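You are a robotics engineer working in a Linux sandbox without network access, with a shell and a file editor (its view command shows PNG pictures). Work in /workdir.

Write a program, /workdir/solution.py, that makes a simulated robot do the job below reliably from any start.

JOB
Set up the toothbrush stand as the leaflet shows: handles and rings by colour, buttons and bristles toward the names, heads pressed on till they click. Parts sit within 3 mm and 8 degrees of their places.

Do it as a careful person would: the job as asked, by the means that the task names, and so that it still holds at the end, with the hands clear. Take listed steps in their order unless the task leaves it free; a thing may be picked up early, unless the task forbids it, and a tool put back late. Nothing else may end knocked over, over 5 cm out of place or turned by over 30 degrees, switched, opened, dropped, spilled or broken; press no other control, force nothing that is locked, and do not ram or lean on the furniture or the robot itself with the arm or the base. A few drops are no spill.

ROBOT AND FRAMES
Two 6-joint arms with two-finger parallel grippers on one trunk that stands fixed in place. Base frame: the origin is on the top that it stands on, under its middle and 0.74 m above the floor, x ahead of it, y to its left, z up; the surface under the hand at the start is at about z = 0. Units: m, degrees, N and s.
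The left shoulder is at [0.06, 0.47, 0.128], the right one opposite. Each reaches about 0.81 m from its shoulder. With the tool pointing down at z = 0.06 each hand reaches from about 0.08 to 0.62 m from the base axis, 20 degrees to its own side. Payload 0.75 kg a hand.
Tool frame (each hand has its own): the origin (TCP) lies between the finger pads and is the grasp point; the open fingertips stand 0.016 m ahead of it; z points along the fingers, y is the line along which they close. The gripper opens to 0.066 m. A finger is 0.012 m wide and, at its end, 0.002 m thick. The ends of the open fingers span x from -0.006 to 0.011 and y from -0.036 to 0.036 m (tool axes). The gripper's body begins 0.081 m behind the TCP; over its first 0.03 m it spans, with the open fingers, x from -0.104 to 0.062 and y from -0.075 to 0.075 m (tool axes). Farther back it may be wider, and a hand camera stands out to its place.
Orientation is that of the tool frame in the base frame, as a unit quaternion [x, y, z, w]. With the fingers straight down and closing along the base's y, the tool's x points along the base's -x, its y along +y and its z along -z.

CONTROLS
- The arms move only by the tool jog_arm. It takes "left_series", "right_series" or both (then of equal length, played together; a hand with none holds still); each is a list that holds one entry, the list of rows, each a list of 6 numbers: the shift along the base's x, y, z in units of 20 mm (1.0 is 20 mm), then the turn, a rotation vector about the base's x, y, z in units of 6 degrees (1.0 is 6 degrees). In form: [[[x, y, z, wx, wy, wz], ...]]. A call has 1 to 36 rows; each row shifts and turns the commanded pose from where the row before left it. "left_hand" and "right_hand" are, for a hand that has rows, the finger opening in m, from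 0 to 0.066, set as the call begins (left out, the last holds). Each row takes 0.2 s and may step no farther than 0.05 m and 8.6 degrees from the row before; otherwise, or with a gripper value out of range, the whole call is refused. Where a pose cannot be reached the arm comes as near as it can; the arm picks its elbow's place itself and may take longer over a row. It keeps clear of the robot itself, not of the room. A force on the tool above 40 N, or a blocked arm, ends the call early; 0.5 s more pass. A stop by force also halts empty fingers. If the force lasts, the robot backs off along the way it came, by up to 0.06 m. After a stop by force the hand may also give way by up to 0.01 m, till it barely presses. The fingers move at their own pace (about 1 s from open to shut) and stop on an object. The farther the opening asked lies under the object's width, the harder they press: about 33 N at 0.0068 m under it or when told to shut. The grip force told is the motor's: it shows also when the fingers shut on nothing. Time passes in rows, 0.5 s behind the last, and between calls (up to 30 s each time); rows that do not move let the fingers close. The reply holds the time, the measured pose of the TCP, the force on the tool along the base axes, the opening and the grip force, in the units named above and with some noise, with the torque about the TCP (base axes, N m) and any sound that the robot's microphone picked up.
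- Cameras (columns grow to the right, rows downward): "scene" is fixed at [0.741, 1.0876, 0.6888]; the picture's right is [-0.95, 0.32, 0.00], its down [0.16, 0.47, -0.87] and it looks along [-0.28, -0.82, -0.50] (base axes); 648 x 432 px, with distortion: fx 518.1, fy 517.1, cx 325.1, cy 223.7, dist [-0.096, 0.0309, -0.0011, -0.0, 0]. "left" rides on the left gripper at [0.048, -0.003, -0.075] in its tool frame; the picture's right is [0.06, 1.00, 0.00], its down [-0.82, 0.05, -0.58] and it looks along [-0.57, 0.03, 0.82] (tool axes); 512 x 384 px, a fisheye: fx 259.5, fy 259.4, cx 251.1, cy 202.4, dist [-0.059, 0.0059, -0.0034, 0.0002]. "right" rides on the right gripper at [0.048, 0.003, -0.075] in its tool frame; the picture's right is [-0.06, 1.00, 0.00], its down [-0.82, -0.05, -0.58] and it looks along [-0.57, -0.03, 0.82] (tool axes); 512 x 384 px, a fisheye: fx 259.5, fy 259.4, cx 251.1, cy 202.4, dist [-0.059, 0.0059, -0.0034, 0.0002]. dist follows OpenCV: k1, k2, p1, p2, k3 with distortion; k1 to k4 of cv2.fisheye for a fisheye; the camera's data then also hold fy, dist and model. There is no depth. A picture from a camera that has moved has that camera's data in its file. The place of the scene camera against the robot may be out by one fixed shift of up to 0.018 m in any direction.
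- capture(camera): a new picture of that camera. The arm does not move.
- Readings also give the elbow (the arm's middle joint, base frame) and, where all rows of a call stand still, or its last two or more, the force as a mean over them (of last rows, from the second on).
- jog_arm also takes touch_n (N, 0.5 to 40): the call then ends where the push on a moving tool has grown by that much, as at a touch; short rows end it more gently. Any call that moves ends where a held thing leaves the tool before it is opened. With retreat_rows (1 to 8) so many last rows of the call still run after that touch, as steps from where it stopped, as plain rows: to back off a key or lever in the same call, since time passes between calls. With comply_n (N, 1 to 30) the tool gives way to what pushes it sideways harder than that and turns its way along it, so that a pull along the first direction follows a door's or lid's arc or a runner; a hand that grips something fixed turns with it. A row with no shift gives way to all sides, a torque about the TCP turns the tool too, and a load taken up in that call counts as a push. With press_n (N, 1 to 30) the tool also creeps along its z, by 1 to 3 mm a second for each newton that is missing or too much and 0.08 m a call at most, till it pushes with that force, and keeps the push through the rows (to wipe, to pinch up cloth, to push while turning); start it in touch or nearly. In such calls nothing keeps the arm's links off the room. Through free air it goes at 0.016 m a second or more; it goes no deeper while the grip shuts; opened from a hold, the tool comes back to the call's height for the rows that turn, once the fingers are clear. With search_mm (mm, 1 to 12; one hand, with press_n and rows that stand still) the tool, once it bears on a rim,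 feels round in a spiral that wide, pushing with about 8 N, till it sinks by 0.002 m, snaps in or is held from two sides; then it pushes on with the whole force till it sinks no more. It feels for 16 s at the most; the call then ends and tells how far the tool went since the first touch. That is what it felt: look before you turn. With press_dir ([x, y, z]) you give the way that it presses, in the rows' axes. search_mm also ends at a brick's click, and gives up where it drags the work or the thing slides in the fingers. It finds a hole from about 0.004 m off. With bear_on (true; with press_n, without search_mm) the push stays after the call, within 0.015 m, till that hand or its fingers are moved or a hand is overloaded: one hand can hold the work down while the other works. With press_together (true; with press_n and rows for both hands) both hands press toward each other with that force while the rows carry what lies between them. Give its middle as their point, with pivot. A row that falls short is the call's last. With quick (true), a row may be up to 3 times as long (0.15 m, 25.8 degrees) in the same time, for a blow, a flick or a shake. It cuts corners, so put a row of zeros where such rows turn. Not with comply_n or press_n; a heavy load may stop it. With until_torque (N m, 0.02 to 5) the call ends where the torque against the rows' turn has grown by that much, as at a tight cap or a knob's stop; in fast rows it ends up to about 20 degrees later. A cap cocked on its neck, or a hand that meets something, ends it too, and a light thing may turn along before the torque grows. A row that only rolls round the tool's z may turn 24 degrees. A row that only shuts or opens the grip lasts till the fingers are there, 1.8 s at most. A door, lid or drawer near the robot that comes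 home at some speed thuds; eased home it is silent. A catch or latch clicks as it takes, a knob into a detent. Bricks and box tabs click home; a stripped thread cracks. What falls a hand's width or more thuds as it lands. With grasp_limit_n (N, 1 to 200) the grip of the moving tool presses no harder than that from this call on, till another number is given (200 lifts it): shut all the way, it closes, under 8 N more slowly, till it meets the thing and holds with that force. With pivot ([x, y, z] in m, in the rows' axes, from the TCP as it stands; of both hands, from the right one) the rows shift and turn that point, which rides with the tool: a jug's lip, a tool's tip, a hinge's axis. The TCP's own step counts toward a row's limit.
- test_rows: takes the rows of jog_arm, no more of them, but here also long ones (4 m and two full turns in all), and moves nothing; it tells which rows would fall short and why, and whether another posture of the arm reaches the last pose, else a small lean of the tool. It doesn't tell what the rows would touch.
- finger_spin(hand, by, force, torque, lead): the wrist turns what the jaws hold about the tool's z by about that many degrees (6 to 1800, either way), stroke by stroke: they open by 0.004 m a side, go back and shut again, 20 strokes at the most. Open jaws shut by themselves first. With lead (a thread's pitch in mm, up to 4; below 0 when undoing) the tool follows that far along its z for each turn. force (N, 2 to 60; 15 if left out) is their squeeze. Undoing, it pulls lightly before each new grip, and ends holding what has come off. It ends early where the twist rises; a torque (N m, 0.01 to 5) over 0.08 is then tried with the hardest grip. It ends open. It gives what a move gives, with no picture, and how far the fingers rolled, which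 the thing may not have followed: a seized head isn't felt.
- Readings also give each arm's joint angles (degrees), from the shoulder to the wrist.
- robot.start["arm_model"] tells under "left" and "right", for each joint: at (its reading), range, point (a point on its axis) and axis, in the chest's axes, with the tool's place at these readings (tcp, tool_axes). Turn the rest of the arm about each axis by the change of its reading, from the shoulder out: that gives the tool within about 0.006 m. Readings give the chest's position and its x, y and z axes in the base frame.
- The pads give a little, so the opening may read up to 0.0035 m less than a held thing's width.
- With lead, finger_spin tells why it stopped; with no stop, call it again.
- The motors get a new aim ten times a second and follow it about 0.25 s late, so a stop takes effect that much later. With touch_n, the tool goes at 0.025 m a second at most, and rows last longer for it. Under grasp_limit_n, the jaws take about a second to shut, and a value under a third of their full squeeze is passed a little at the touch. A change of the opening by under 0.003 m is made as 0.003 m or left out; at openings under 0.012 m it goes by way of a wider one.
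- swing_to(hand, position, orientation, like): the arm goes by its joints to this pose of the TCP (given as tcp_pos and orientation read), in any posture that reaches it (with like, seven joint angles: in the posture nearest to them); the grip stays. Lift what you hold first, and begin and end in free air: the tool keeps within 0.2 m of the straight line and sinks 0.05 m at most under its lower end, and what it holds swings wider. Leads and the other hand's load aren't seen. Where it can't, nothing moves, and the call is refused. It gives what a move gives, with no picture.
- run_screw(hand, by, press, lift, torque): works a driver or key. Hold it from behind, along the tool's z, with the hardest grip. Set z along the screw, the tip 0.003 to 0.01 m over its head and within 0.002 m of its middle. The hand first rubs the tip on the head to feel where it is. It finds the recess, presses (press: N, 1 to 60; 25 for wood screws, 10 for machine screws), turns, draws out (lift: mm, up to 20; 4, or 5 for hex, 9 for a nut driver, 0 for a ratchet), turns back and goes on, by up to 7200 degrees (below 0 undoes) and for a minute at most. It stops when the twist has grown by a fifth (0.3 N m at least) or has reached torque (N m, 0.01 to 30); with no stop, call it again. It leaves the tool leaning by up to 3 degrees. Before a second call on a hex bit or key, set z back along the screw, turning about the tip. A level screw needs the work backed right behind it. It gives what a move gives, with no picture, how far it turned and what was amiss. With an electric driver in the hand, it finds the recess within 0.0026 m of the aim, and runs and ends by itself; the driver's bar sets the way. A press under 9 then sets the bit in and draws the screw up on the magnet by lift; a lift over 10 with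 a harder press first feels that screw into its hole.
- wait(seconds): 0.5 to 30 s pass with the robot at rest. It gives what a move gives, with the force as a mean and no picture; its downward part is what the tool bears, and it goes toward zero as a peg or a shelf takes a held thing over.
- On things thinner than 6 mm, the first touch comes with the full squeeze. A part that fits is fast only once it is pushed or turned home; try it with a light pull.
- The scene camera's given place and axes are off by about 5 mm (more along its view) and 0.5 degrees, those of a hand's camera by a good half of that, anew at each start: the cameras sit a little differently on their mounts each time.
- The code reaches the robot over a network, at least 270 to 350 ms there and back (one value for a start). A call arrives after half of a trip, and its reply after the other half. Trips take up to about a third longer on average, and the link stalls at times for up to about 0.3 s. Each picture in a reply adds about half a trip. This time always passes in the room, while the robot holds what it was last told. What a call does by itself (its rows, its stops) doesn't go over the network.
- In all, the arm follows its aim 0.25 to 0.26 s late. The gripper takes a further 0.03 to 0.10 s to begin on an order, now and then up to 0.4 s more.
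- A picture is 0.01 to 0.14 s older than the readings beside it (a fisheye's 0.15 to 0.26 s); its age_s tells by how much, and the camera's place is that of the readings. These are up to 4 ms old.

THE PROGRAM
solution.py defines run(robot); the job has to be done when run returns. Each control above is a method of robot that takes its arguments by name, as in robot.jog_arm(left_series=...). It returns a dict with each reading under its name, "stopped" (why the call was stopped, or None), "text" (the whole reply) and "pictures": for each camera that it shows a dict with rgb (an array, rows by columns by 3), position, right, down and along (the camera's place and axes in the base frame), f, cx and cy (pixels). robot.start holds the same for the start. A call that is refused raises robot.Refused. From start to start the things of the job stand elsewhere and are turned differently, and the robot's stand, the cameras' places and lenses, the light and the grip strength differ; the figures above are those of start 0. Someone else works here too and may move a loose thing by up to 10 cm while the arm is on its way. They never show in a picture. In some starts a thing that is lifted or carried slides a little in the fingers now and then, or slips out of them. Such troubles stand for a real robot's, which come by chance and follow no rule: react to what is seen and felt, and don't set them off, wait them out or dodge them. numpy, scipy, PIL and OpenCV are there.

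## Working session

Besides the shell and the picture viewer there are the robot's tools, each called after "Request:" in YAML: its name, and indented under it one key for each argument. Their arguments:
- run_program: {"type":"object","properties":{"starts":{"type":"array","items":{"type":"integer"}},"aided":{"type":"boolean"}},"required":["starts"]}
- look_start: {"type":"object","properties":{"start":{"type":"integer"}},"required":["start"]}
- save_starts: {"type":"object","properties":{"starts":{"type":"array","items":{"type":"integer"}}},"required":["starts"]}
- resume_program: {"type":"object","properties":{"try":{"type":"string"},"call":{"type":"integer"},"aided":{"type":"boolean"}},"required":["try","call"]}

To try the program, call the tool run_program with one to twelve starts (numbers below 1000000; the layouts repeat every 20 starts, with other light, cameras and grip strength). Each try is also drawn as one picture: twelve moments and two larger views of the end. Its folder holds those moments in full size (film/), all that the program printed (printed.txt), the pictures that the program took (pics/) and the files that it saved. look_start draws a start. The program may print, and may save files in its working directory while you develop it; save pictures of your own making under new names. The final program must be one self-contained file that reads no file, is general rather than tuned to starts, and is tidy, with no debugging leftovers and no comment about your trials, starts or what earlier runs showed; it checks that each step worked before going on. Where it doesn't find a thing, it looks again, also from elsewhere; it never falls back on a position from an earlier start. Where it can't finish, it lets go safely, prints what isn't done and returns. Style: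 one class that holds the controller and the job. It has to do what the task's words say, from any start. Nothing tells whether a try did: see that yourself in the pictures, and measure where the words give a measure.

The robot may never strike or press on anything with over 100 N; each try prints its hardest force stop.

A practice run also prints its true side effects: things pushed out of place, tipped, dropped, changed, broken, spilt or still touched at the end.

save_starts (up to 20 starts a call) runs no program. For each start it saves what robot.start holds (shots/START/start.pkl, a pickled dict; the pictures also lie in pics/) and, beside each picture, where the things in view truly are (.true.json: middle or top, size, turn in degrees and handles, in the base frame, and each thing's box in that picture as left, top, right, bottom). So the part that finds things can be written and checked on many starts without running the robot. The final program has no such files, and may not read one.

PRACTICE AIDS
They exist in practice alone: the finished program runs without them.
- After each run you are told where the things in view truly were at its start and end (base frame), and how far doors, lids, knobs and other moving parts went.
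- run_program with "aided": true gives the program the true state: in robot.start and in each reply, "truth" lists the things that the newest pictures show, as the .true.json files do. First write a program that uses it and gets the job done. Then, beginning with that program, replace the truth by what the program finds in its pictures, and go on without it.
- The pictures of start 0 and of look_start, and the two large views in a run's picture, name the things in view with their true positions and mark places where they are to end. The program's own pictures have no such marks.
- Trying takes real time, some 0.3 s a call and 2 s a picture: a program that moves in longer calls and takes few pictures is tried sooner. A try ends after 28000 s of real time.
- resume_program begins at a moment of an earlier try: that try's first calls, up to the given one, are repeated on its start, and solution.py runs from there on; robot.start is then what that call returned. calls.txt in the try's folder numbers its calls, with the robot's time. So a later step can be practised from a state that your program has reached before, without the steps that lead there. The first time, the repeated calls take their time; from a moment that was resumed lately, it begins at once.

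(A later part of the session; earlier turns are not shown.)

```bash
cd /workdir && cat src/30_filter.py src/40_finding.py
```

```text
# ---------------------------------------------------------------- the controller and the job

FAR = 9.0
FITTED, THERE, HIDDEN, GONE = 'fitted', 'there', 'hidden', 'gone'
OFFSETS, FLEX, MOUNT, WANDER = slice(0, 6), slice(6, 9), slice(9, 15), slice(15, 21)
FLEXING = [1, 2, 4]
WANDER_SPREAD = np.array([0.0004] * 3 + [0.15 * DEG] * 3)
ARM_SPREAD = np.r_[np.array([1.5, 0.8, 0.8, 3, 2.5, 1.5]) * DEG, np.array([0.05, 0.2, 0.4]) * DEG,
                   [0.004] * 3, [0.35 * DEG] * 3, WANDER_SPREAD]
SAG = np.array([0, 0.13, 0.16, 0.6, 0.5, 0]) * DEG
FRICTION = np.array([0.29, 0.1, 0.45, 0.08, 0.1, 0.36]) * DEG
FRICTION_PER_LOAD = np.array([0, 0.075, 0, 0.2, 0, 0]) * DEG
JOINT_SETS = (np.arange(1, 64)[:, None] >> np.arange(6) & 1).astype(bool)
PARKED = np.array([0, -25, 75, 0, 100, 0]) * DEG
# How far the hand sweeps for a turn of each joint, and how high it may be lifted at the two ends of a way.
SWEEP = np.array([0.5, 0.5, 0.35, 0.12, 0.15, 0.06])
LIFTS = ((0, 0), (0.05, 0), (0, 0.05), (0.05, 0.05), (0.12, 0.05), (0.05, 0.12), (0.12, 0.12), (0.2, 0.1), (0.1, 0.2),
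         (0.2, 0.2), (0.28, 0.28))
HEIGHTS = {'leaflet': 0.275, 'stand': 0.04, 'block': 0.04, 'board': 0.04, 'cup': 0.08, 'handle': 0.16, 'ring': 0.02, 'head': 0.095}
SLIDE_ON_TABLE = np.array([0.002, 0.002, 0.0001, 0.0005, 0.0005, 1.2 * DEG])
SLIDE_IN_SEAT = np.array([0.0007, 0.0007, 0.0015, DEG, DEG, DEG])
SLACK_IN_STAND = {'handle': (0.7,), 'cup': (1, 3, 6)}
SLIDE_IN_HAND = np.array([0.0007, 0.0003, 0.0007, DEG, 1.5 * DEG, DEG])
SLIDE_UNSEEN = np.array([0.002, 0.0002, 0.002, 0.3 * DEG, 4 * DEG, 0.3 * DEG])
SLIDE_IN_GRASP = np.array([0.0003, 0.003, 0.0003, 1.5 * DEG, 0.8 * DEG, 1.5 * DEG])
BASES = np.array([[0.0, -0.59], [0.15, 0.59]])


class ToothbrushJob:
    """Holds the robot, what is known of the table, and the steps of the job.

    One Kalman filter holds the poses of all things together with what is wrong in the readings of
    the arms and in the places of the cameras. Every picture is fitted with the known outlines and
    fed to it, so the arms grow more exact as the work goes on.
    """

    def __init__(self, robot):
        self.robot = robot
        self.reading = robot.start
        self.covariance = np.zeros((0, 0))
        self.things = []
        self.table = np.array([[-0.35, -0.59], [0.75, 0.59]])
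        self.ceiling, self.overhang = HEIGHTS['leaflet'], 0.04
        self.random = np.random.default_rng(0)
        self.arms = {hand: self.new_arm(hand) for hand in HANDS}
        for hand in HANDS:
            self.guess_aim(hand)
        self.scene = Record(error=np.zeros(6), slot=self.new_slot([0.009] * 3 + [0.6 * DEG] * 3), blues=[], light=4.9)
        self.stand, self.leaflet, self.board, self.block, self.cup = map(
            self.new_thing, ('stand', 'leaflet', 'board', 'block', 'cup'))
        self.handles, self.rings = ([self.new_thing(kind, colour) for colour in COLOURS] for kind in ('handle', 'ring'))
        self.heads = [self.new_thing('head') for _ in COLOURS]
        for part, seat in zip(self.handles + [self.cup], SEATS['stand']):
            part.holder, part.seat = self.stand, seat
        for ring, handle in zip(self.rings, self.handles):
            ring.holder, ring.seat = handle, SHOULDER_Z * UP
        self.views, self.given_up, self.setbacks = [], [], 0

    # ------------------------------------------------------------ the filter

    def new_slot(self, spread):
        n = len(self.covariance)
        self.covariance = np.pad(self.covariance, (0, len(spread)))
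        self.covariance[n:, n:] = np.diag(np.square(spread))
        return slice(n, n + len(spread))

    def new_arm(self, hand):
        read = self.read_pose(hand)
        q = self.read_joints(hand)
        return Record(error=np.zeros(21), slot=self.new_slot(ARM_SPREAD), q=q,
                      mount=inverse(read) @ self.given_pose(self.robot.start['pictures'][hand]),
                      aim=None, lag=None, doubt=None, opening=self.reading[hand + '_gripper_width'],
                      pictured=None, view=None, load=None, trail=[], barred=[], blues=[], light=4.9)

    def new_thing(self, kind, colour=None):
        thing = Record(slot=self.new_slot(np.zeros(6)), name=f'{colour} {kind}' if colour else kind, kind=kind,
                       hue=colour or HUE_OF[kind], T=pose(-UP), hand=None, base=None, lost=True, fits=0, facing=0,
                       verdict=HIDDEN, missed=0, steady=0, excused=False, rest=None, holder=None, seat=None,
                       clicked=False, unsure=False, tries=0)
        self.things.append(thing)
        return thing

    def reset(self, thing, T, spread, base=None):
        """Gives a thing a new resting pose, tied to that of its base if it has one."""
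        thing.T, thing.hand, thing.base, thing.lost, thing.missed = T, None, base, False, 0
        self.covariance[thing.slot, :] = self.covariance[:, thing.slot] = 0
        if base:
            tie = lever(T[:3, 3] - base.T[:3, 3])
            self.covariance[thing.slot, :] = tie @ self.covariance[base.slot, :]
            self.covariance[:, thing.slot] = self.covariance[:, base.slot] @ tie.T
        self.loosen(thing, spread)

    def attach(self, part, hand, grip):
        """Notes that a part now rides with a tool, whose pads have drawn its point grip to their middle."""
        tool, change = self.tool(hand), np.eye(len(self.covariance))
        change[part.slot] -= lever(part.T[:3, 3] - tool[:3, 3]) @ self.tool_slope(hand)
        change[part.slot] = np.kron(np.eye(2), tool[:3, :3].T) @ change[part.slot]
        self.covariance = change @ self.covariance @ change.T
        part.rest, part.T, part.hand, part.base = part.T, inverse(tool) @ part.T, hand, None
        self.arms[hand].load, part.unsure, part.tries = part, part.kind == 'head', 0
        rocking = by_stem(part.kind, inverse(part.T))
        self.loosen(part, SLIDE_IN_GRASP * [1, 1, 1, 1 + rocking, 1 + rocking, 1 + rocking])
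        H, spread = np.zeros((2, len(self.covariance))), np.array([0.0002, (0.5 + 4 * rocking) * DEG])
        H[:, part.slot] = lever(part.T[:3, :3] @ grip)[1], np.r_[0, 0, 0, np.cross(part.T[:3, 2], [0, 1, 0])]
        self.correct(H / spread[:, None], -np.array([carry(part.T, grip)[1], part.T[1, 2]]) / spread)

    def relocate(self, thing, T, spread, base):
        """Notes that a thing has come to rest at T, and all that sits on it with it."""
        moved = T @ inverse(thing.rest if thing.hand else thing.T)
        self.reset(thing, T, spread, base)
        for rider in self.riders(thing)[1:]:
            self.reset(rider, moved @ rider.T, [0.001] * 3 + [DEG] * 3, rider.base)

    def riders(self, thing):
        """A thing and all that sits on it."""
        return [thing] + [rider for other in self.things if other.base is thing for rider in self.riders(other)]

    def bases(self, thing):
        """All that a thing sits on, from the top down."""
        return [thing.base] + self.bases(thing.base) if thing.base else []

    def loosen(self, thing, spread):
        """Doubts the pose of a thing along with those of its riders; a held thing turns about the pads."""
        ties = np.zeros((len(self.covariance), 6))
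        for rider in [thing] if thing.hand else self.riders(thing):
            ties[rider.slot] = lever(rider.T[:3, 3] - (PAD if thing.hand else thing.T[:3, 3])) * spread
        self.covariance += ties @ ties.T
        thing.steady = 0

    def correct(self, H, miss):
        """Takes in measurements that are scaled to a spread of one."""
        PH = self.covariance @ H.T
        gain = np.linalg.solve(H @ PH + np.eye(len(miss)), PH.T).T
        step = gain @ miss
        self.covariance = self.covariance - gain @ PH.T
        self.covariance = (self.covariance + self.covariance.T) / 2
        for owner in (*self.arms.values(), self.scene):
            owner.error = owner.error + step[owner.slot]
        for thing in self.things:
            thing.T = nudged(thing.T, step[thing.slot])

    def joint_error(self, hand, q):
        error = self.arms[hand].error
        total = error[OFFSETS].copy()
        total[FLEXING] += error[FLEX] * self.flex_load(hand, q)
        return total

    @staticmethod
    def flex_load(hand, q):
        return weight_torque(hand, q)[FLEXING] - [8.0, 4.3, 0.0]

    def true_joints(self, hand, q=None):
        q = self.arms[hand].q if q is None else q
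        return q + self.joint_error(hand, q)

    def tool(self, hand, q=None):
        """Where the tool truly is, now or at the joint readings q."""
        return nudged(forward(hand, self.true_joints(hand, q)), self.arms[hand].error[WANDER])

    def tool_slope(self, hand, q=None):
        """How the tool's true pose changes with the filter's state."""
        arm = self.arms[hand]
        q = arm.q if q is None else q
        J = jacobian(hand, self.true_joints(hand, q))
        slope = np.zeros((6, len(self.covariance)))
        slope[:, arm.slot] = np.hstack([J, J[:, FLEXING] * self.flex_load(hand, q), np.zeros((6, 6)), np.eye(6)])
        return slope

    def mount(self, hand):
        """The camera's pose in the tool's frame."""
        return nudged(self.arms[hand].mount, self.arms[hand].error[MOUNT])

    def where(self, thing):
        return self.tool(thing.hand) @ thing.T if thing.hand else thing.T

    def thing_slope(self, thing):
        slope = np.zeros((6, len(self.covariance)))
        if thing.hand:
            tool = self.tool(thing.hand)
            slope = lever(tool[:3, :3] @ thing.T[:3, 3]) @ self.tool_slope(thing.hand)
        if thing.slot:
            slope[:, thing.slot] = np.kron(np.eye(2), tool[:3, :3]) if thing.hand else np.eye(6)
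        return slope

    def aim_view(self, view):
        """Sets the view's pose from the filter and returns how it changes with the state."""
        if view.name == 'scene':
            view.T = nudged(view.given, self.scene.error)
            slope = np.zeros((6, len(self.covariance)))
            slope[:, self.scene.slot] = np.eye(6)
            return slope
        arm, q = self.arms[view.name], view.stances[view.name][0]
        tool = self.tool(view.name, q)
        view.T = tool @ self.mount(view.name)
        slope = lever(view.T[:3, 3] - tool[:3, 3]) @ self.tool_slope(view.name, q)
        slope[:, arm.slot][:, MOUNT] = np.kron(np.eye(2), tool[:3, :3])
        return slope

    def seeming_slope(self, view, thing):
        """How the pose in which a view shows a thing changes with the state."""
        camera = self.aim_view(view)
        return self.thing_slope(thing) - lever(self.where(thing)[:3, 3] - view.T[:3, 3]) @ camera

    def seeming_doubt(self, view, thing):
        slope = self.seeming_slope(view, thing)
        return slope @ self.covariance @ slope.T

    # ------------------------------------------------------------ readings and pictures

    def read_pose(self, hand):
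        return pose(self.reading[hand + '_tcp_pos'], Rotation.from_quat(self.reading[hand + '_orientation']).as_matrix())

    def read_joints(self, hand):
        q = np.array(self.reading[hand + '_joint angles'])[[0, 1, 3, 4, 5, 6]] * JOINT_SIGNS[hand] * DEG
        weight = np.array([1e4] * 3 + [1e3] * 3)
        A = np.vstack([jacobian(hand, q) * weight[:, None], 2e3 * np.eye(6)])
        miss = np.r_[gap(forward(hand, q), self.read_pose(hand)) * weight, np.zeros(6)]
        return q + np.linalg.lstsq(A, miss, rcond=None)[0]

    def take_reading(self, reply):
        self.reading = reply
        clicked = any(sound in str(reply.get('heard')) for sound in ('snap', 'click'))
        for hand, arm in self.arms.items():
            arm.q, arm.opening = self.read_joints(hand), reply[hand + '_gripper_width']
            if clicked and arm.load and arm.load.kind == 'head' and self.engaged(arm.load, 0.015):
                arm.load.clicked = True

    @staticmethod
    def given_pose(picture):
        axes = np.array([picture['right'], picture['down'], picture['along']], float).T
        return pose(picture['position'], Rotation.from_matrix(axes).as_matrix())

    def capture(self, camera):
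        view = self.new_view(camera, self.robot.capture(camera=camera)['pictures'][camera])
        self.views = self.views[-13:] + [view]
        return view

    def new_view(self, camera, picture):
        view = Record(name=camera, image=np.asarray(picture['rgb'], np.float32), given=self.given_pose(picture),
                      focal=np.array([picture['f'], picture.get('fy', picture['f'])]),
                      centre=np.array([picture['cx'], picture['cy']]), fisheye=picture.get('model') == 'fisheye',
                      dist=np.array(picture.get('dist', np.zeros(5)), float), veto=False)
        if camera in self.arms:
            arm = self.arms[camera]
            arm.q = joints_near(camera, view.given @ inverse(arm.mount), arm.q, 0.01)
            kept = 0 if arm.pictured is None else np.exp(-np.linalg.norm(arm.q - arm.pictured) / 0.4 - 0.02)
            wander = np.arange(len(self.covariance))[arm.slot][WANDER]
            arm.error[WANDER] *= kept
            self.covariance[wander, :] *= kept
            self.covariance[:, wander] *= kept
            self.covariance[wander, wander] += (1 - kept ** 2) * WANDER_SPREAD ** 2
            arm.pictured = arm.q
            arm.view = view
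        view.stances = {hand: (arm.q, arm.opening) for hand, arm in self.arms.items()}
        self.aim_view(view)
        height, width = view.image.shape[:2]
        view.grid = rays(view, np.stack(np.meshgrid(np.arange(1.5, width, 4), np.arange(1.5, height, 4)), -1)) @ view.T[:3, :3]
        self.mask_robot(view)
        self.sort_colours(view)
        return view

    def hand_mask(self, view, opening):
        """Pixels of a hand's camera that show its fingers or nothing."""
        rim = (cv2.blur(view.image.max(2), (5, 5)) < 12).astype(np.uint8)
        labels = cv2.connectedComponents(rim)[1]
        mask = rim * np.isin(labels, labels[[0, 0, -1, -1], [0, -1, 0, -1]])
        tool = view.T @ inverse(self.mount(view.name))
        for hull in FINGER_HULLS:
            for side in (-1, 1):
                self.draw_hull(mask, view, carry(tool, (hull + [0, opening / 2, 0]) * [1, side, 1]))
        return mask

    def mask_robot(self, view):
        """Finds the pixels that show the robot or nothing, and how far off it is there."""
        depth = np.full(view.image.shape[:2], FAR, np.float32)
        balls = np.vstack([POST_BALLS] + [part for hand, (q, opening) in view.stances.items()
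                                          for part in self.robot_balls(hand, q, opening)[2 * (hand == view.name):]])
        near = np.linalg.norm(balls[:, :3] - view.T[:3, 3], axis=1) - balls[:, 3]
        self.draw_balls(depth, view, balls[np.argsort(-near)], -np.sort(-near))
        if view.name in self.arms:
            depth[self.hand_mask(view, view.stances[view.name][1]) > 0] = 0
        depth[:2] = depth[-2:] = depth[:, :2] = depth[:, -2:] = 0
        view.depth = cv2.erode(depth, np.ones((5, 5), np.uint8))
< truncated lines 286-537 >
...     v, u = np.nonzero(view.like[thing.hue] * mask > 0.5)
            if not len(u):
                continue
            chosen = random.integers(len(u), size=4 * n)
            tilt = random.choice([0, 90 * DEG, 50 * DEG], 4 * n, p=[0.5, 0.4, 0.1]) * (kind in PROFILES)
            places = np.c_[np.zeros((4 * n, 2)), random.uniform(-np.pi, np.pi, 4 * n), tilt, np.zeros(4 * n)]
            if kind in SLABS:
                spots = random.uniform([-0.5, -0.5, 1], [0.5, 0.5, 1], (4 * n, 3)) * SLABS[kind]
            elif kind == 'leaflet':
                spots = LEAFLET[0] + random.uniform(0, 1, (4 * n, 2)) @ (LEAFLET[[1, 3]] - LEAFLET[0])
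            else:
                spots = random.uniform(0.1, 0.8, (4 * n, 1)) * LENGTH[kind] * UP
            spots = carry(self.resting(kind, places), spots[:, None])[:, 0]
            level = spots[:, 2] + (kind in PROFILES) * random.uniform(0, 0.012, 4 * n)
            places[:, :2] = (on_level(view, np.c_[u[chosen], v[chosen]], level) - spots)[:, :2]
            found.append(places[self.on_table(places)][:n])
        for slab in self.things if kind in PROFILES else ():
            if slab.kind in SEATS:
                seats = carry(slab.T, np.vstack([SEATS[slab.kind], SEATS[slab.kind] * [-1, 1, 1]]))
                found.append(np.c_[seats[:, :2], np.zeros((len(seats), 3))])
        return np.vstack(found)

    def on_table(self, points, margin=0.0):
        return ((points[..., :2] > self.table[0] + margin) & (points[..., :2] < self.table[1] - margin)).all(-1)

    def search(self, thing, views):
        """The resting pose in which a thing best matches these views, and how well."""
        kind, random = thing.kind, self.random
        masks = [self.open_mask(view, thing) for view in views]
        small = kind in PROFILES
        places = self.seeds(thing, views, masks, (2000 if small else 6000) // len(views))
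        step = np.array([0.008, 0.008, 0.4, 0.3] if small else [0.03, 0.03, 0.15, 0])
        for widen, kept in ((2.5, 80), (2, 60), (2, 40), (1.5, 25), (1, 15), (1, 8), (1, 4), (1, 1)):
            T = self.resting(kind, places)
            shown, alike = 0.3, 0.0
            for view, mask in zip(views, masks):
                weight = np.minimum(view.focal[0] / 500 / np.linalg.norm(T[:, :3, 3] - view.T[:3, 3], axis=1), 2) ** 2
                seen, matched = self.match(view, mask, thing, T, widen)
                shown, alike = shown + weight * seen, alike + weight * matched
            unusual = 0.04 * (places[:, 3] > 0) + 0.04 * ~np.isin(places[:, 3], (0, 90 * DEG))
            score = alike / shown * self.on_table(places) - unusual
            order = np.argsort(-score)[:kept]
            best = T[order[0]], score[order[0]]
            changed = np.repeat(places[order], 500 // kept, 0)
            changed[:, :3] += step[:3] * random.normal(size=(len(changed), 3)) * random.lognormal(-0.5, 1, (len(changed), 1))
            changed[:, 2] += np.pi * (random.random(len(changed)) < 0.15)
            changed[:, 4] += random.choice([0, 0.3, 3], len(changed)) * random.normal(size=len(changed))
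            leaning = (changed[:, 3] > 0) & (random.random(len(changed)) < 0.4)
            changed[leaning, 3] = np.clip(changed[leaning, 3] + step[3] * random.normal(size=leaning.sum()), 0, 90 * DEG)
            places, step = np.vstack([places[order], changed]), step * 0.72
        return best

    def find_table(self, views):
        """Sets the bounds of the table to the rectangle in which the views show its blue."""
        grid = np.stack(np.meshgrid(np.arange(-0.6, 1.0, 0.01), np.arange(-1, 1, 0.01), [0], indexing='ij'), -1)[:, :, 0]
        blue = np.zeros(grid.shape[:2])
        for view in views:
            blue += sample((view.like['table'] - 0.3) * (1 - view.blocked), project(view, grid))
        spans = [slice(None), slice(50, 150)]
        for axis in (0, 1, 0, 1):
            sums = np.r_[0, np.cumsum(blue[:, spans[1]].sum(1) if axis == 0 else blue[spans[0]].sum(0))]
            end = np.argmax(sums - np.minimum.accumulate(sums))
            spans[axis] = slice(end - np.argmin(sums[end::-1]), max(end, 1))
        corners = grid[spans[0], spans[1]][[0, -1], [0, -1], :2]
        self.table = np.array([np.minimum(corners[0], BASES[0]), np.maximum(corners[1], BASES[1])])

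    def find(self, thing, views, lenience=0.0):
        """Searches the views for a thing and notes where it is; False if they do not show it.

        lenience goes for mere obstacles, of which a guess is better than nothing.
        """
        thing.lost = True
        T, score = self.search(thing, views)
        score += lenience * (thing in (self.leaflet, self.block, self.board))
        if score < FOUND[thing.kind] or (thing is self.stand and T[:3, 0] @ thing.T[:3, 0] < 0):
            return False
        tilt = tilt_of(T)
        level = [0.0004, 0.5 * DEG] if tilt < DEG else [0.001, 4 * DEG] if tilt > 89 * DEG else [0.003, 12 * DEG]
        if thing.kind not in PROFILES:
            level = [0.0002, 0.05 * DEG]
        if thing.kind in ('block', 'board') and T[:3, 0] @ thing.T[:3, 0] < 0:
            T = T @ upright((0, 0, 0), np.pi)
        under = [slab for slab in (self.stand, self.board, self.block) if thing.kind in PROFILES and not slab.lost
                 and box_distance(T[:3, 3], slab.T, SLABS[slab.kind] * [0.5, 0.5, 1]) < 0.001]
        self.relocate(thing, T, [0.008, 0.008, level[0], level[1], level[1], 4 * DEG], under[0] if under else None)
        thing.fits = thing.facing = 0
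        return True

    def observe(self, view, thing, support=0.6):
        """Measures a thing in a view and tells how that went."""
        prior, T = self.seeming_doubt(view, thing), self.where(thing)
        mask = self.open_mask(view, thing)
        root = np.linalg.cholesky(prior + np.diag([0.0005] * 3 + [0.003] * 3) ** 2)
        x = np.zeros((1, 6))
        for step, n, kept, widen in ((1.3, 300, 15, 2), (0.5, 150, 8, 1.5), (0.25, 100, 4, 1), (0.12, 60, 1, 1)):
            x = np.vstack([x, np.repeat(x, n // len(x), 0) + step * self.random.normal(size=(n // len(x) * len(x), 6))])
            shown, alike = self.match(view, mask, thing, nudged_many(T, x @ root.T), widen)
            if kept == 15 and shown.mean() < 0.2:
                x, shown, alike = 0 * x, 0 * shown, 0 * alike
                break
            order = np.argsort(0.004 * np.square(x).sum(1) - alike / (shown + 0.1))[:kept]
            x, shown, alike = x[order], shown[order], alike[order]
        verdict = THERE if alike[0] > 0.3 * shown[0] else GONE if shown[0] > 0.5 else HIDDEN
        thing.report = (shown[0], alike[0] / max(shown[0], .01))  # DEV
        if thing.kind == 'leaflet' or (verdict != THERE and not thing.hand):
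            return verdict
        fit = self.fit(view, thing, T, prior, root @ x[0] * (np.trace(prior[:3, :3]) > 0.0015 ** 2 and not thing.hand))
        good = fit and fit.support > support + 0.1 * (verdict != THERE) and fit.count > (50 if thing.kind in SLABS else 14)
        good = good and self.absorb(view, thing, fit, 40)
        thing.report += (fit.support, fit.count, getattr(fit, 'odds', -1)) if fit else ()  # DEV
        if thing.hand and not good:
            return GONE if fit and fit.support < 0.5 and len(fit.good) > 30 else THERE if fit else HIDDEN
        return FITTED if good else verdict

    def see_ring(self, view, ring):
        """Tells whether a ring is on its handle: it then covers the white collar with its colour."""
        T = self.where(ring.holder)
        eye = carry(inverse(T), view.T[:3, 3]) - SHOULDER_Z * UP
        angles = np.arctan2(eye[1], eye[0]) + np.arange(-40, 41, 10) * DEG
        uv = project(view, carry(T, np.c_[0.00475 * np.cos(angles), 0.00475 * np.sin(angles), SHOULDER_Z + 0.003 + 0 * angles]))
        blocked = self.hidden_mask(view, ring, skip=self.riders(ring.holder))
        if ring.holder.verdict != FITTED or unit(eye)[2] > 0.94 or sample(1 - blocked.astype(np.float32), uv).min() < 0.9:
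            return HIDDEN
        share = sample(view.like[ring.hue], uv).mean()
        ring.report = (share, unit(eye)[2])  # DEV
        return FITTED if share > 0.6 else GONE if share < 0.35 else HIDDEN

    def find_stand(self, views):
        """Takes the stand from the view that shows it best; the views that agree set their cameras by it."""
        stand = self.stand
        found = sorted((self.search(stand, [view]) + (view,) for view in views), key=lambda one: -one[1])
        if found[0][1] < FOUND['stand']:
            return []
        self.reset(stand, found[0][0], [0.05, 0.05, 0.0002, 0.05 * DEG, 0.05 * DEG, 6 * DEG])
        fit = self.fit(found[0][2], stand, stand.T, np.diag([0.005] * 3 + [2 * DEG] * 3) ** 2)
        if not fit or fit.support < 0.6:
            stand.lost = True
            return []
        self.absorb(found[0][2], stand, fit)
        return [found[0][2]] + [view for _, _, view in found[1:] if self.observe(view, stand) == FITTED]

    def find_all(self, wanted, views, lenience):
        """Searches the views for these things; twice over, as each thing found explains some of what they show."""
        for view in views:
            self.aim_view(view)
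            self.mask_robot(view)
        for thing in wanted * (len(wanted) > 1):
            self.find(thing, views)
        for thing in wanted:
            if self.find(thing, views, lenience):
                measured = 0
                for view in sorted(views, key=lambda view: np.linalg.norm(view.T[:3, 3] - thing.T[:3, 3]) / view.focal[0]):
                    measured += measured < 3 and self.observe(view, thing) == FITTED

    # ------------------------------------------------------------ which way buttons and bristles face

    def spin(self, thing, angle, spread):
        """Turns what is known of a thing about its own axis, and doubts the result by spread."""
        thing.T = thing.T @ upright((0, 0, 0), angle)
        self.covariance[thing.slot, thing.slot][3:, 3:] += spread ** 2 * np.outer(thing.T[:3, 2], thing.T[:3, 2])

    def see_button(self, view, handle):
        """Looks for the button on the side of a handle that faces the camera."""
        T = self.where(handle)
        eye = carry(inverse(T), view.T[:3, 3]) - BUTTON_Z * UP
        fit = abs(unit(eye)[2]) < 0.88 and self.fit(view, handle, T, np.diag([0.0015] * 3 + [DEG] * 3) ** 2)
        if not fit or fit.support < 0.6:
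            return False
        T = nudged(T, fit.nudge)
        aside = np.arange(-76, 77, 2) * DEG
        angles, z = np.arctan2(eye[0], -eye[1]) + aside, np.arange(-0.014, 0.0141, 0.0005)
        radial = np.c_[np.sin(angles), -np.cos(angles), 0 * angles]
        uv = project(view, carry(T, 0.0149 * radial + (BUTTON_Z + z)[:, None, None] * UP))
        hue, free = sample(view.hue, uv), sample(1 - self.hidden_mask(view, handle).astype(np.float32), uv)
        body = np.median(hue[:, 20:-20].reshape(-1, 2), 0)
        to_white = np.mean(HUES['white'], 0) - body
        if to_white @ to_white < 0.3 ** 2:
            return False
        pale = np.clip((hue - body) @ to_white / (to_white @ to_white), 0, 1)
        best = (0.35, None)
        for middle in aside[np.abs(aside) < 47 * DEG]:
            for height in (-0.002, 0, 0.002):
                away = np.hypot(0.0149 * (aside - middle), z[:, None] - height)
                spot, round_it = away < 0.0045, (away > 0.008) & (away < 0.011) & (np.abs(aside) < 50 * DEG)
                contrast = pale[spot].mean() - 1.5 * pale[round_it].mean()
                if contrast > best[0] and free[away < 0.008].min() > 0.9:
                    best = (contrast, np.maximum(pale - 0.5 * pale[spot].max(), 0) * (away < 0.008))
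        if best[1] is None:
            return False
        middle = (best[1] @ aside).sum() / best[1].sum()
        spread = (0.8 + 2.5 * (middle / (45 * DEG)) ** 2) * DEG + 25 * np.linalg.norm(eye) / view.focal[0]
        return self.take_facing(view, handle, wrap(np.arctan2(eye[0], -eye[1]) + middle), spread)

    def take_facing(self, view, thing, miss, spread):
        """Feeds the filter how far a view shows a thing turned about its axis; views that agree add to its facing."""
        slope = self.where(thing)[:3, 2] @ self.seeming_slope(view, thing)[3:]
        if thing.facing and miss ** 2 < 9 * (slope @ self.covariance @ slope + spread ** 2):
            thing.facing = min(thing.facing + 1, 3)
        elif thing.facing > 1 or (thing.facing and spread > 4.5 * DEG):
            thing.facing -= spread < 4.5 * DEG
            return False
        else:
            self.spin(thing, miss, 20 * DEG)
            miss, thing.facing = 0.0, 1
        self.correct(slope[None] / spread, np.array([miss / spread]))
        return True

    def face_head(self, views, head):
        """Finds roughly which way the bristles face, from the head's silhouettes."""
        angles = np.arange(0, 360, 10) * DEG
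        T = np.repeat(self.where(head) @ upright((0, 0, 0), angles), 25, 0)
        T = shifted(T, np.tile([[x, y, 0] for x, y in 0.0008 * (np.array(list(np.ndindex(5, 5))) - 2)], (36, 1)))
        score = np.zeros(36)
        for view in views:
            shown, alike = self.match(view, self.open_mask(view, head), head, T)
            score += (alike / (shown + 0.2)).reshape(36, 25).max(1)
        score = ndimage.uniform_filter1d(score, 3, mode='wrap')
        best = score.argmax()
        margin = score[best] - score[np.abs(wrap(angles - angles[best])) > 45 * DEG].max()
        if margin > 0.04:
            self.spin(head, angles[best], 12 * DEG)
        return margin

    def see_bristles(self, view, head):
        """Measures which way the bristles face, from the stripes that the top tufts make."""
        T, middle = self.where(head), np.array([0, -0.0072, 0.0775])
        eye = carry(inverse(T), view.T[:3, 3]) - middle
        if unit(eye)[2] < 0.65 or np.linalg.norm(eye) > 0.22:
            return False
        angles = np.arange(-30, 31) * DEG
        patch = np.stack(np.meshgrid(np.arange(-0.0055, 0.0056, 0.00025), np.arange(-0.003, 0.0031, 0.0005), 0), -1)
        points = middle + np.einsum('aij,yxj->ayxi', about(2, angles), patch[:, :, 0])
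        uv = project(view, carry(T, points))
        free = sample(1 - self.hidden_mask(view, head).astype(np.float32), uv[30]).min(0) > 0.9
        if free.sum() < 24:
            return False
        slopes = np.diff(sample(view.light, uv), axis=2)[..., free[1:] & free[:-1]]
        stripes = np.square(slopes.mean(1)).sum(1)
        best = stripes.argmax()
        head.report = (stripes[best] / np.square(slopes[best]).mean(0).sum(), np.sqrt(stripes[best]))  # DEV
        if not 3 < best < len(angles) - 4 or stripes[best] < 0.6 * np.square(slopes[best]).mean(0).sum():
            return False
        weights = np.maximum(stripes - 0.8 * stripes[best], 0)
        return self.take_facing(view, head, weights @ angles / weights.sum(), 2 * DEG)
```

```bash
cd /workdir && sed -n 283,425p src/30_filter.py; sed -n 1,115p src/40_finding.py
```

```text
            depth[self.hand_mask(view, view.stances[view.name][1]) > 0] = 0
        depth[:2] = depth[-2:] = depth[:, :2] = depth[:, -2:] = 0
        view.depth = cv2.erode(depth, np.ones((5, 5), np.uint8))
        view.blocked = (view.depth < FAR).astype(np.uint8)

    @staticmethod
    def draw_hull(mask, view, corners):
        t = np.linspace(0, 1, 4)[:, None, None, None]
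        uv = project(view, (corners[:, None] * t + corners * (1 - t)).reshape(-1, 3))
        cv2.fillConvexPoly(mask, cv2.convexHull(np.round(uv * 8).astype(np.int32)), 1, shift=3)

    @staticmethod
    def solid_depth(view, corners):
        """How far off a large convex solid is at each pixel, by way of a coarse grid of rays."""
        planes = ConvexHull(carry(inverse(view.T), corners)).equations
        slope = view.grid @ planes[:, :3].T
        meets = -planes[:, 3] / np.where(slope == 0, 1e-9, slope)
        enters = np.where(slope < 0, meets, 0).max(-1).clip(0)
        depth = np.where(enters < np.where(slope > 0, meets, FAR).min(-1), enters, FAR)
        return cv2.resize(depth, view.image.shape[1::-1], interpolation=cv2.INTER_NEAREST)

    @staticmethod
    def draw_balls(mask, view, balls, values=1.0):
        local = carry(inverse(view.T), balls[:, :3])
        distance = np.linalg.norm(local, axis=1)
        ahead = local[:, 2] > (0.15 if view.fisheye else 0.6) * distance
        rows = np.c_[pixels(view, local), np.minimum(balls[:, 3] / distance * view.focal[0], 400), values + 0 * distance]
        for u, v, radius, value in rows[ahead]:
            cv2.circle(mask, (int(u * 8), int(v * 8)), int(radius * 8.6), value, -1, shift=3)

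    def robot_balls(self, hand, q, opening):
        """The gripper, the forearm, the upper arm and the base of an arm, at the joint readings q."""
        balls = tool_balls(opening)
        upper, fore = (np.c_[links, np.full(len(links), LINK_RADIUS)] for links in arm_balls(hand, self.true_joints(hand, q)))
        return np.c_[carry(self.tool(hand, q), balls[:, :3]), balls[:, 3]], fore, upper, BASE_BALLS + np.r_[SHOULDER[hand], 0]

    def balls_of(self, thing):
        balls = PART_BALLS.get(thing.kind, PEG_BALLS)
        return np.c_[carry(self.where(thing), balls[:, :3]), balls[:, 3]]

    def hidden_mask(self, view, thing, skip=()):
        """Pixels where something may stand in front of this thing."""
        reach = self.depth_of(view, thing)
        mask = (view.depth < reach).astype(np.uint8)
        for other in self.things:
            if other is thing or other.lost or other in skip:
                continue
            if other.kind in PART_BALLS and (thing.kind in SLABS or self.in_front(view, other, thing)):
                self.draw_balls(mask, view, self.balls_of(other))
            elif other.kind == 'leaflet' and (reach < FAR or self.in_front(view, other, thing)):
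                mask |= self.solid_depth(view, carry(other.T, LEAFLET_BULK)) < reach
        return mask

    # ------------------------------------------------------------ fitting outlines

    def fit(self, view, thing, T, prior, start=None):
        """Fits a thing's outline to the edges in a view, from near pose T whose covariance is prior."""
        blocked = self.hidden_mask(view, thing) if thing.slot else np.zeros_like(view.blocked)
        firm = np.zeros((7, 7))
        firm[:6, :6], firm[6, 6] = np.linalg.inv(prior + 1e-10 * np.eye(6)), (0.7 if thing.hand == view.name and thing.kind == 'head' else 0.2) ** -2
        x = np.r_[np.zeros(6) if start is None else start, 0]
        for reach in (7, 5, 4, 3, 2, 2):
            now = nudged(T, x[:6])
            eye = carry(inverse(now), view.T[:3, 3])
            if thing.slot:
                step = 2.5 * np.linalg.norm(eye) / view.focal[0]
                points, along, outward, kinds = outline(thing.kind, eye, step)
            else:
                points, along, outward, kinds = finger_outline(self.arms[thing.hand].opening)
            points, along, outward = carry(now, points), along @ now[:3, :3].T, outward @ now[:3, :3].T
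            uv = project(view, points)
            slope = (project(view, points[:, None] + 1e-5 * np.eye(3)) - uv[:, None]) / 1e-5
            normals = unit(np.einsum('ni,nij->nj', along, slope)[:, ::-1] * [1, -1])
            pull = np.einsum('nij,nj->ni', slope, normals)
            sign = np.where((pull * outward).sum(1) < 0, -1, 1)[:, None]
            shown = (sample(1 - blocked.astype(np.float32), uv) > 0.9) & self.exposed(thing, points, view.T[:3, 3])
            if shown.sum() < 12:
                return None
            uv, normals, pull, kinds = uv[shown], (normals * sign)[shown], (pull * sign)[shown], kinds[shown]
            J = np.c_[pull, np.cross(points[shown] - now[:3, 3], pull), kinds > 0]
            miss, strength = find_edges(view.image, uv, normals, reach, (kinds == 3) * 1.0 - (kinds == 2))
            miss = miss - x[6] * J[:, 6]
            trust = np.clip(strength / 8 - 0.25, 0, 1) / 0.4 ** 2
            step = np.zeros(7)
            for _ in range(4):
                weight = trust / (1 + ((miss - J @ step) / (0.25 * reach)) ** 2) ** 2
                step = np.linalg.solve(J.T @ (J * weight[:, None]) + firm, J.T @ (weight * miss) - firm @ x)
            x = x + step
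        miss = miss - J @ step
        info = J.T @ (J * weight[:, None])
        pulled = J.T @ (weight * (miss + J @ x))
        grow = info[:6, 6] / (info[6, 6] + firm[6, 6])
        good = (np.abs(miss) < 0.8) & (strength > 3)
        return Record(nudge=x[:6], info=info[:6, :6] - np.outer(grow, info[6, :6]), pull=pulled[:6] - grow * pulled[6],
                      support=good.mean(), count=good.sum(), good=good, normals=normals)

    def exposed(self, thing, points, eye):
        """Which of these points of a thing are not sunk in a slab or hidden behind its edge."""
        free = np.ones(len(points), bool)
        for slab in self.things if thing.kind in PROFILES else ():
            if slab.kind in SLABS and not slab.lost:
                top = SLABS[slab.kind][2]
                low = points[:, 2] < top - 0.0015
                through = points + (eye - points) * ((top - points[:, 2]) / np.maximum(eye[2] - points[:, 2], 1e-3))[:, None]
                for place in (points, through):
                    free &= ~(low & (np.abs(carry(inverse(slab.T), place)[:, :2]) < SLABS[slab.kind][:2] / 2).all(1))
        return free

    def absorb(self, view, thing, fit, limit=None):
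        """Feeds a fit to the filter, unless it is more at odds with it than limit."""
        slope = self.seeming_slope(view, thing)
        size = 0.02 * np.linalg.norm(fit.nudge[:3]) + 0.003 * np.linalg.norm(fit.nudge[3:])
        distance = np.linalg.norm(self.where(thing)[:3, 3] - view.T[:3, 3])
        floor = np.square([0.0001 + 0.0004 * distance + size] * 3 + [0.06 * DEG + 5 * size] * 3)
        floor[3:] += (3 * DEG) ** 2 * (thing.kind == 'head' and thing.hand == view.name)
        axis = np.r_[0, 0, 0, self.where(thing)[:3, 2]] * (thing.kind == 'head')
        soften = np.linalg.inv(np.eye(6) + fit.info @ (np.diag(floor) + (15 * DEG) ** 2 * np.outer(axis, axis)))
        scale = np.array([1e-3] * 3 + [1e-2] * 3)
        values, vectors = np.linalg.eigh(soften @ fit.info * np.outer(scale, scale))
        root, vectors = np.sqrt(values[values > 1e-4]), vectors[:, values > 1e-4]
        H, miss = (vectors * root).T / scale @ slope, vectors.T @ (soften @ fit.pull * scale) / root
        fit.odds = miss @ np.linalg.solve(H @ self.covariance @ H.T + np.eye(len(miss)), miss)
        if limit and fit.odds > limit:
            return False
        # A hand sees what it holds alike every time, so that further pictures add nothing.
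        if not (thing.slot and thing.hand == view.name and thing.steady > 1 and fit.odds < 10):
            self.correct(H, miss)
        thing.steady += 1
        self.aim_view(view)
        return True

    def fit_fingers(self, view):
        """Finds how the camera sits on its hand from the edges of the fingers."""
        fingers = Record(kind='fingers', hand=view.name, T=np.eye(4), slot=None, steady=0)
        prior, tool = self.seeming_doubt(view, fingers), self.tool(view.name)
        unsure = np.trace(prior[:3, :3]) > 0.002 ** 2
        starts = [np.r_[tool[:3, :3] @ [x, y, z], 0, 0, 0] for x in (-0.004, 0, 0.004) for y in (-0.004, 0, 0.004)
                  for z in (-0.005, 0, 0.005)] if unsure else [None]
        fits = [fit for fit in (self.fit(view, fingers, tool, prior, start) for start in starts) if fit]
        best = max(fits, key=lambda fit: fit.count, default=None)
        found = bool(best) and best.support > 0.7 and self.absorb(view, fingers, best, 60)
        self.mask_robot(view)
        return found

    # ------------------------------------------------------------ finding things by their colour

    def sort_colours(self, view):
        """Finds how much each pixel looks like each colour, with the table as the standard."""
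        camera = self.arms.get(view.name, self.scene)
        log = np.log(view.image + 6)
        hue, view.light = log[..., [0, 2]] - log[..., 1:2], log.mean(2)
        uv = project(view, self.table_points(0.012) * [1, 1, 0])
        uv = uv[sample(self.open_mask(view, Record(kind='table', hue='white', lost=True)), uv) > 0.9]
        hues, lights = sample(hue, uv), sample(view.light, uv)
        blue = usual = np.median(camera.blues, 0) if len(camera.blues) > 2 else TABLE_BLUE
        for reach in (0.07, 0.06) if len(camera.blues) > 2 else (0.13, 0.1, 0.07):
            shown = (np.linalg.norm(hues - blue, axis=1) < reach) & (lights > 3.7)
            if shown.sum() > 60:
                blue, camera.light = np.median(hues[shown], 0), np.median(lights[shown])
        if blue is not usual:
            camera.blues.append(blue)
        view.hue = (hue - (blue + np.median(camera.blues or [blue], 0)) / 2).astype(np.float32)
        cells = np.clip(view.hue * 100 + 200, 0, 399)
        view.like = {name: cv2.remap(chart, cells, None, cv2.INTER_LINEAR) for name, chart in HUE_CHARTS.items()}
        view.like['white'] *= np.clip((view.light - camera.light + 0.8) / 0.3, 0, 1)

    def open_mask(self, view, thing):
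        """One for the pixels that may show this thing; a half where it has a confusing ground, zero where it cannot show."""
        reach = self.depth_of(view, thing)
        glare = (view.image.min(2) > 215) & (thing.hue != 'white')
        mask, ground = ((view.depth < reach) | glare).astype(np.uint8), view.blocked.copy()
        for other in self.things:
            if other is thing or other.lost:
                continue
            if other.kind in PART_BALLS:
                balls = self.balls_of(other) + [0, 0, 0, 0.003 * (other.hue == thing.hue)]
                if thing.kind not in PART_BALLS or self.in_front(view, other, thing):
                    self.draw_balls(mask, view, balls)
                elif other.hue == thing.hue:
                    self.draw_balls(ground, view, balls)
            elif other.kind == 'leaflet' or other.hue == thing.hue:
                corners = LEAFLET_BULK * [1.04, 1.08, 1.04] if other.kind == 'leaflet' else box_corners(
                    SLABS[other.kind] * [0.5, 0.5, 1] + 0.003)
                depth = self.solid_depth(view, carry(other.T, corners))
                mask |= depth < reach
                ground |= depth < FAR
            elif other.kind == 'stand' and thing.kind == 'ring' and carry(inverse(other.T), view.T[:3, 3])[1] < -0.04:
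                mask |= self.solid_depth(view, carry(other.T, box_corners([0.16, 0.003, 0.031]) - [0, 0.04, 0])) < reach
        return (1 - mask) * (1 - 0.5 * ground.astype(np.float32))

    def depth_of(self, view, thing):
        """How far from the camera something may be and still hide some of a thing."""
        if thing.lost or thing.kind not in PART_BALLS:
            return FAR
        return np.linalg.norm(self.balls_of(thing)[:, :3] - view.T[:3, 3], axis=1).max()

    def in_front(self, view, one, other):
        """Whether one thing may hide some of the other."""
        places = np.array([self.where(thing)[:3, 3] for thing in (one, other)]) - view.T[:3, 3]
        if np.linalg.norm((places[0] - places[1])[:2]) < 0.015:
            return other.lost or places[0, 2] > places[1, 2]
        return other.lost or np.linalg.norm(places[0, :2]) < np.linalg.norm(places[1, :2]) - 0.015 or bool(one.hand)

    def match(self, view, mask, thing, T, widen=1.0):
        """For poses T: the share of the outline that the view shows, and the share where it looks like the thing."""
        inner, outer = probes(thing.kind, T, view, widen)
        within, without = project(view, inner), project(view, outer)
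        exposed = self.exposed(thing, inner.reshape(-1, 3), view.T[:3, 3]).reshape(inner.shape[:-1])
        beside = sample(mask, without)
        shown = np.minimum(2 * sample(mask, within), 1) * exposed * (0.3 + 0.7 * beside)
        beside = np.maximum(2 * beside - 1, 0)
        if thing.kind == 'leaflet':
            # Seen edge on it tells nothing, and little against walls and floor, which are as pale as it is.
            ray = unit(outer - view.T[:3, 3])
            behind = view.T[:3, 3] - ray * view.T[2, 3] / np.minimum(ray[..., 2:], -1e-3)
            squarely = np.abs((ray * (T[:, None, :3, :3] @ LEAFLET_NORMAL)).sum(-1))
            shown = shown * np.clip(squarely / 0.4, 0, 1) ** 2 * (0.3 + 0.7 * self.on_table(behind))
        elif thing.hue == 'white':
            beside = beside * np.clip(1.3 - np.abs(sample(view.light, within) - sample(view.light, without)) / 0.2, 0, 1)
        alike = sample(view.like[thing.hue], within)
        if thing.kind == 'ring':
            # So small a thing blurs into its ground: its colour need show only in part of it.
            contrast = np.linalg.norm(sample(view.hue, within) - sample(view.hue, without), axis=-1)
            alike = np.maximum(alike, np.minimum(contrast / 0.3, 1) * np.minimum(3 * alike.mean(1, keepdims=True), 1))
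        return shown.mean(1), (shown * alike * (1 - beside * sample(view.like[thing.hue], without))).mean(1)

    def ground(self, points):
        """The height of what lies under these points."""
        height = np.zeros(points.shape[:-1])
        for slab in self.things:
            if slab.kind in SLABS and not slab.lost:
                local, size = carry(inverse(slab.T), points)[..., :2], SLABS[slab.kind]
                height[(np.abs(local) < size[:2] / 2).all(-1)] = size[2]
                for seat in SEATS[slab.kind]:
                    height[np.linalg.norm(local - seat[:2], axis=-1) < 0.008] = seat[2]
        return height

    def resting(self, kind, places):
        """The poses in which a thing rests, for rows of (x and y of its middle, yaw, tilt, roll)."""
        R = about(2, places[:, 2]) @ about(1, places[:, 3])
        T = pose(np.c_[places[:, :2], np.zeros(len(places))] - LENGTH.get(kind, 0) / 2 * R[..., 2], R)
        if kind in PROFILES:
            radius, z = PROFILES[kind][PROFILES[kind][:, 0] > 0.003].T
            centres = carry(T, z[:, None] * UP)
            low = centres + radius[:, None] * R[:, None, :, 0] * (places[:, 3, None, None] > 0)
            T[:, 2, 3] += (self.ground(low) - low[..., 2]).max(1)
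        return T @ upright((0, 0, 0), places[:, 4] * (kind == 'head'))

    def seeds(self, thing, views, masks, n):
        """Places where a thing might be, going by the pixels of its colour."""
        random, kind, T = self.random, thing.kind, thing.T
        tilt = np.round(tilt_of(T) / (np.pi / 2)) % 2 * np.pi / 2
        found = [np.r_[carry(T, LENGTH.get(kind, 0) / 2 * UP)[:2], np.arctan2(T[1, 2], T[0, 2]) if tilt else yaw_of(T), tilt, 0]]
        for view, mask in zip(views, masks):
            v, u = np.nonzero(view.like[thing.hue] * mask > 0.5)
            if not len(u):
                continue
            chosen = random.integers(len(u), size=4 * n)
```

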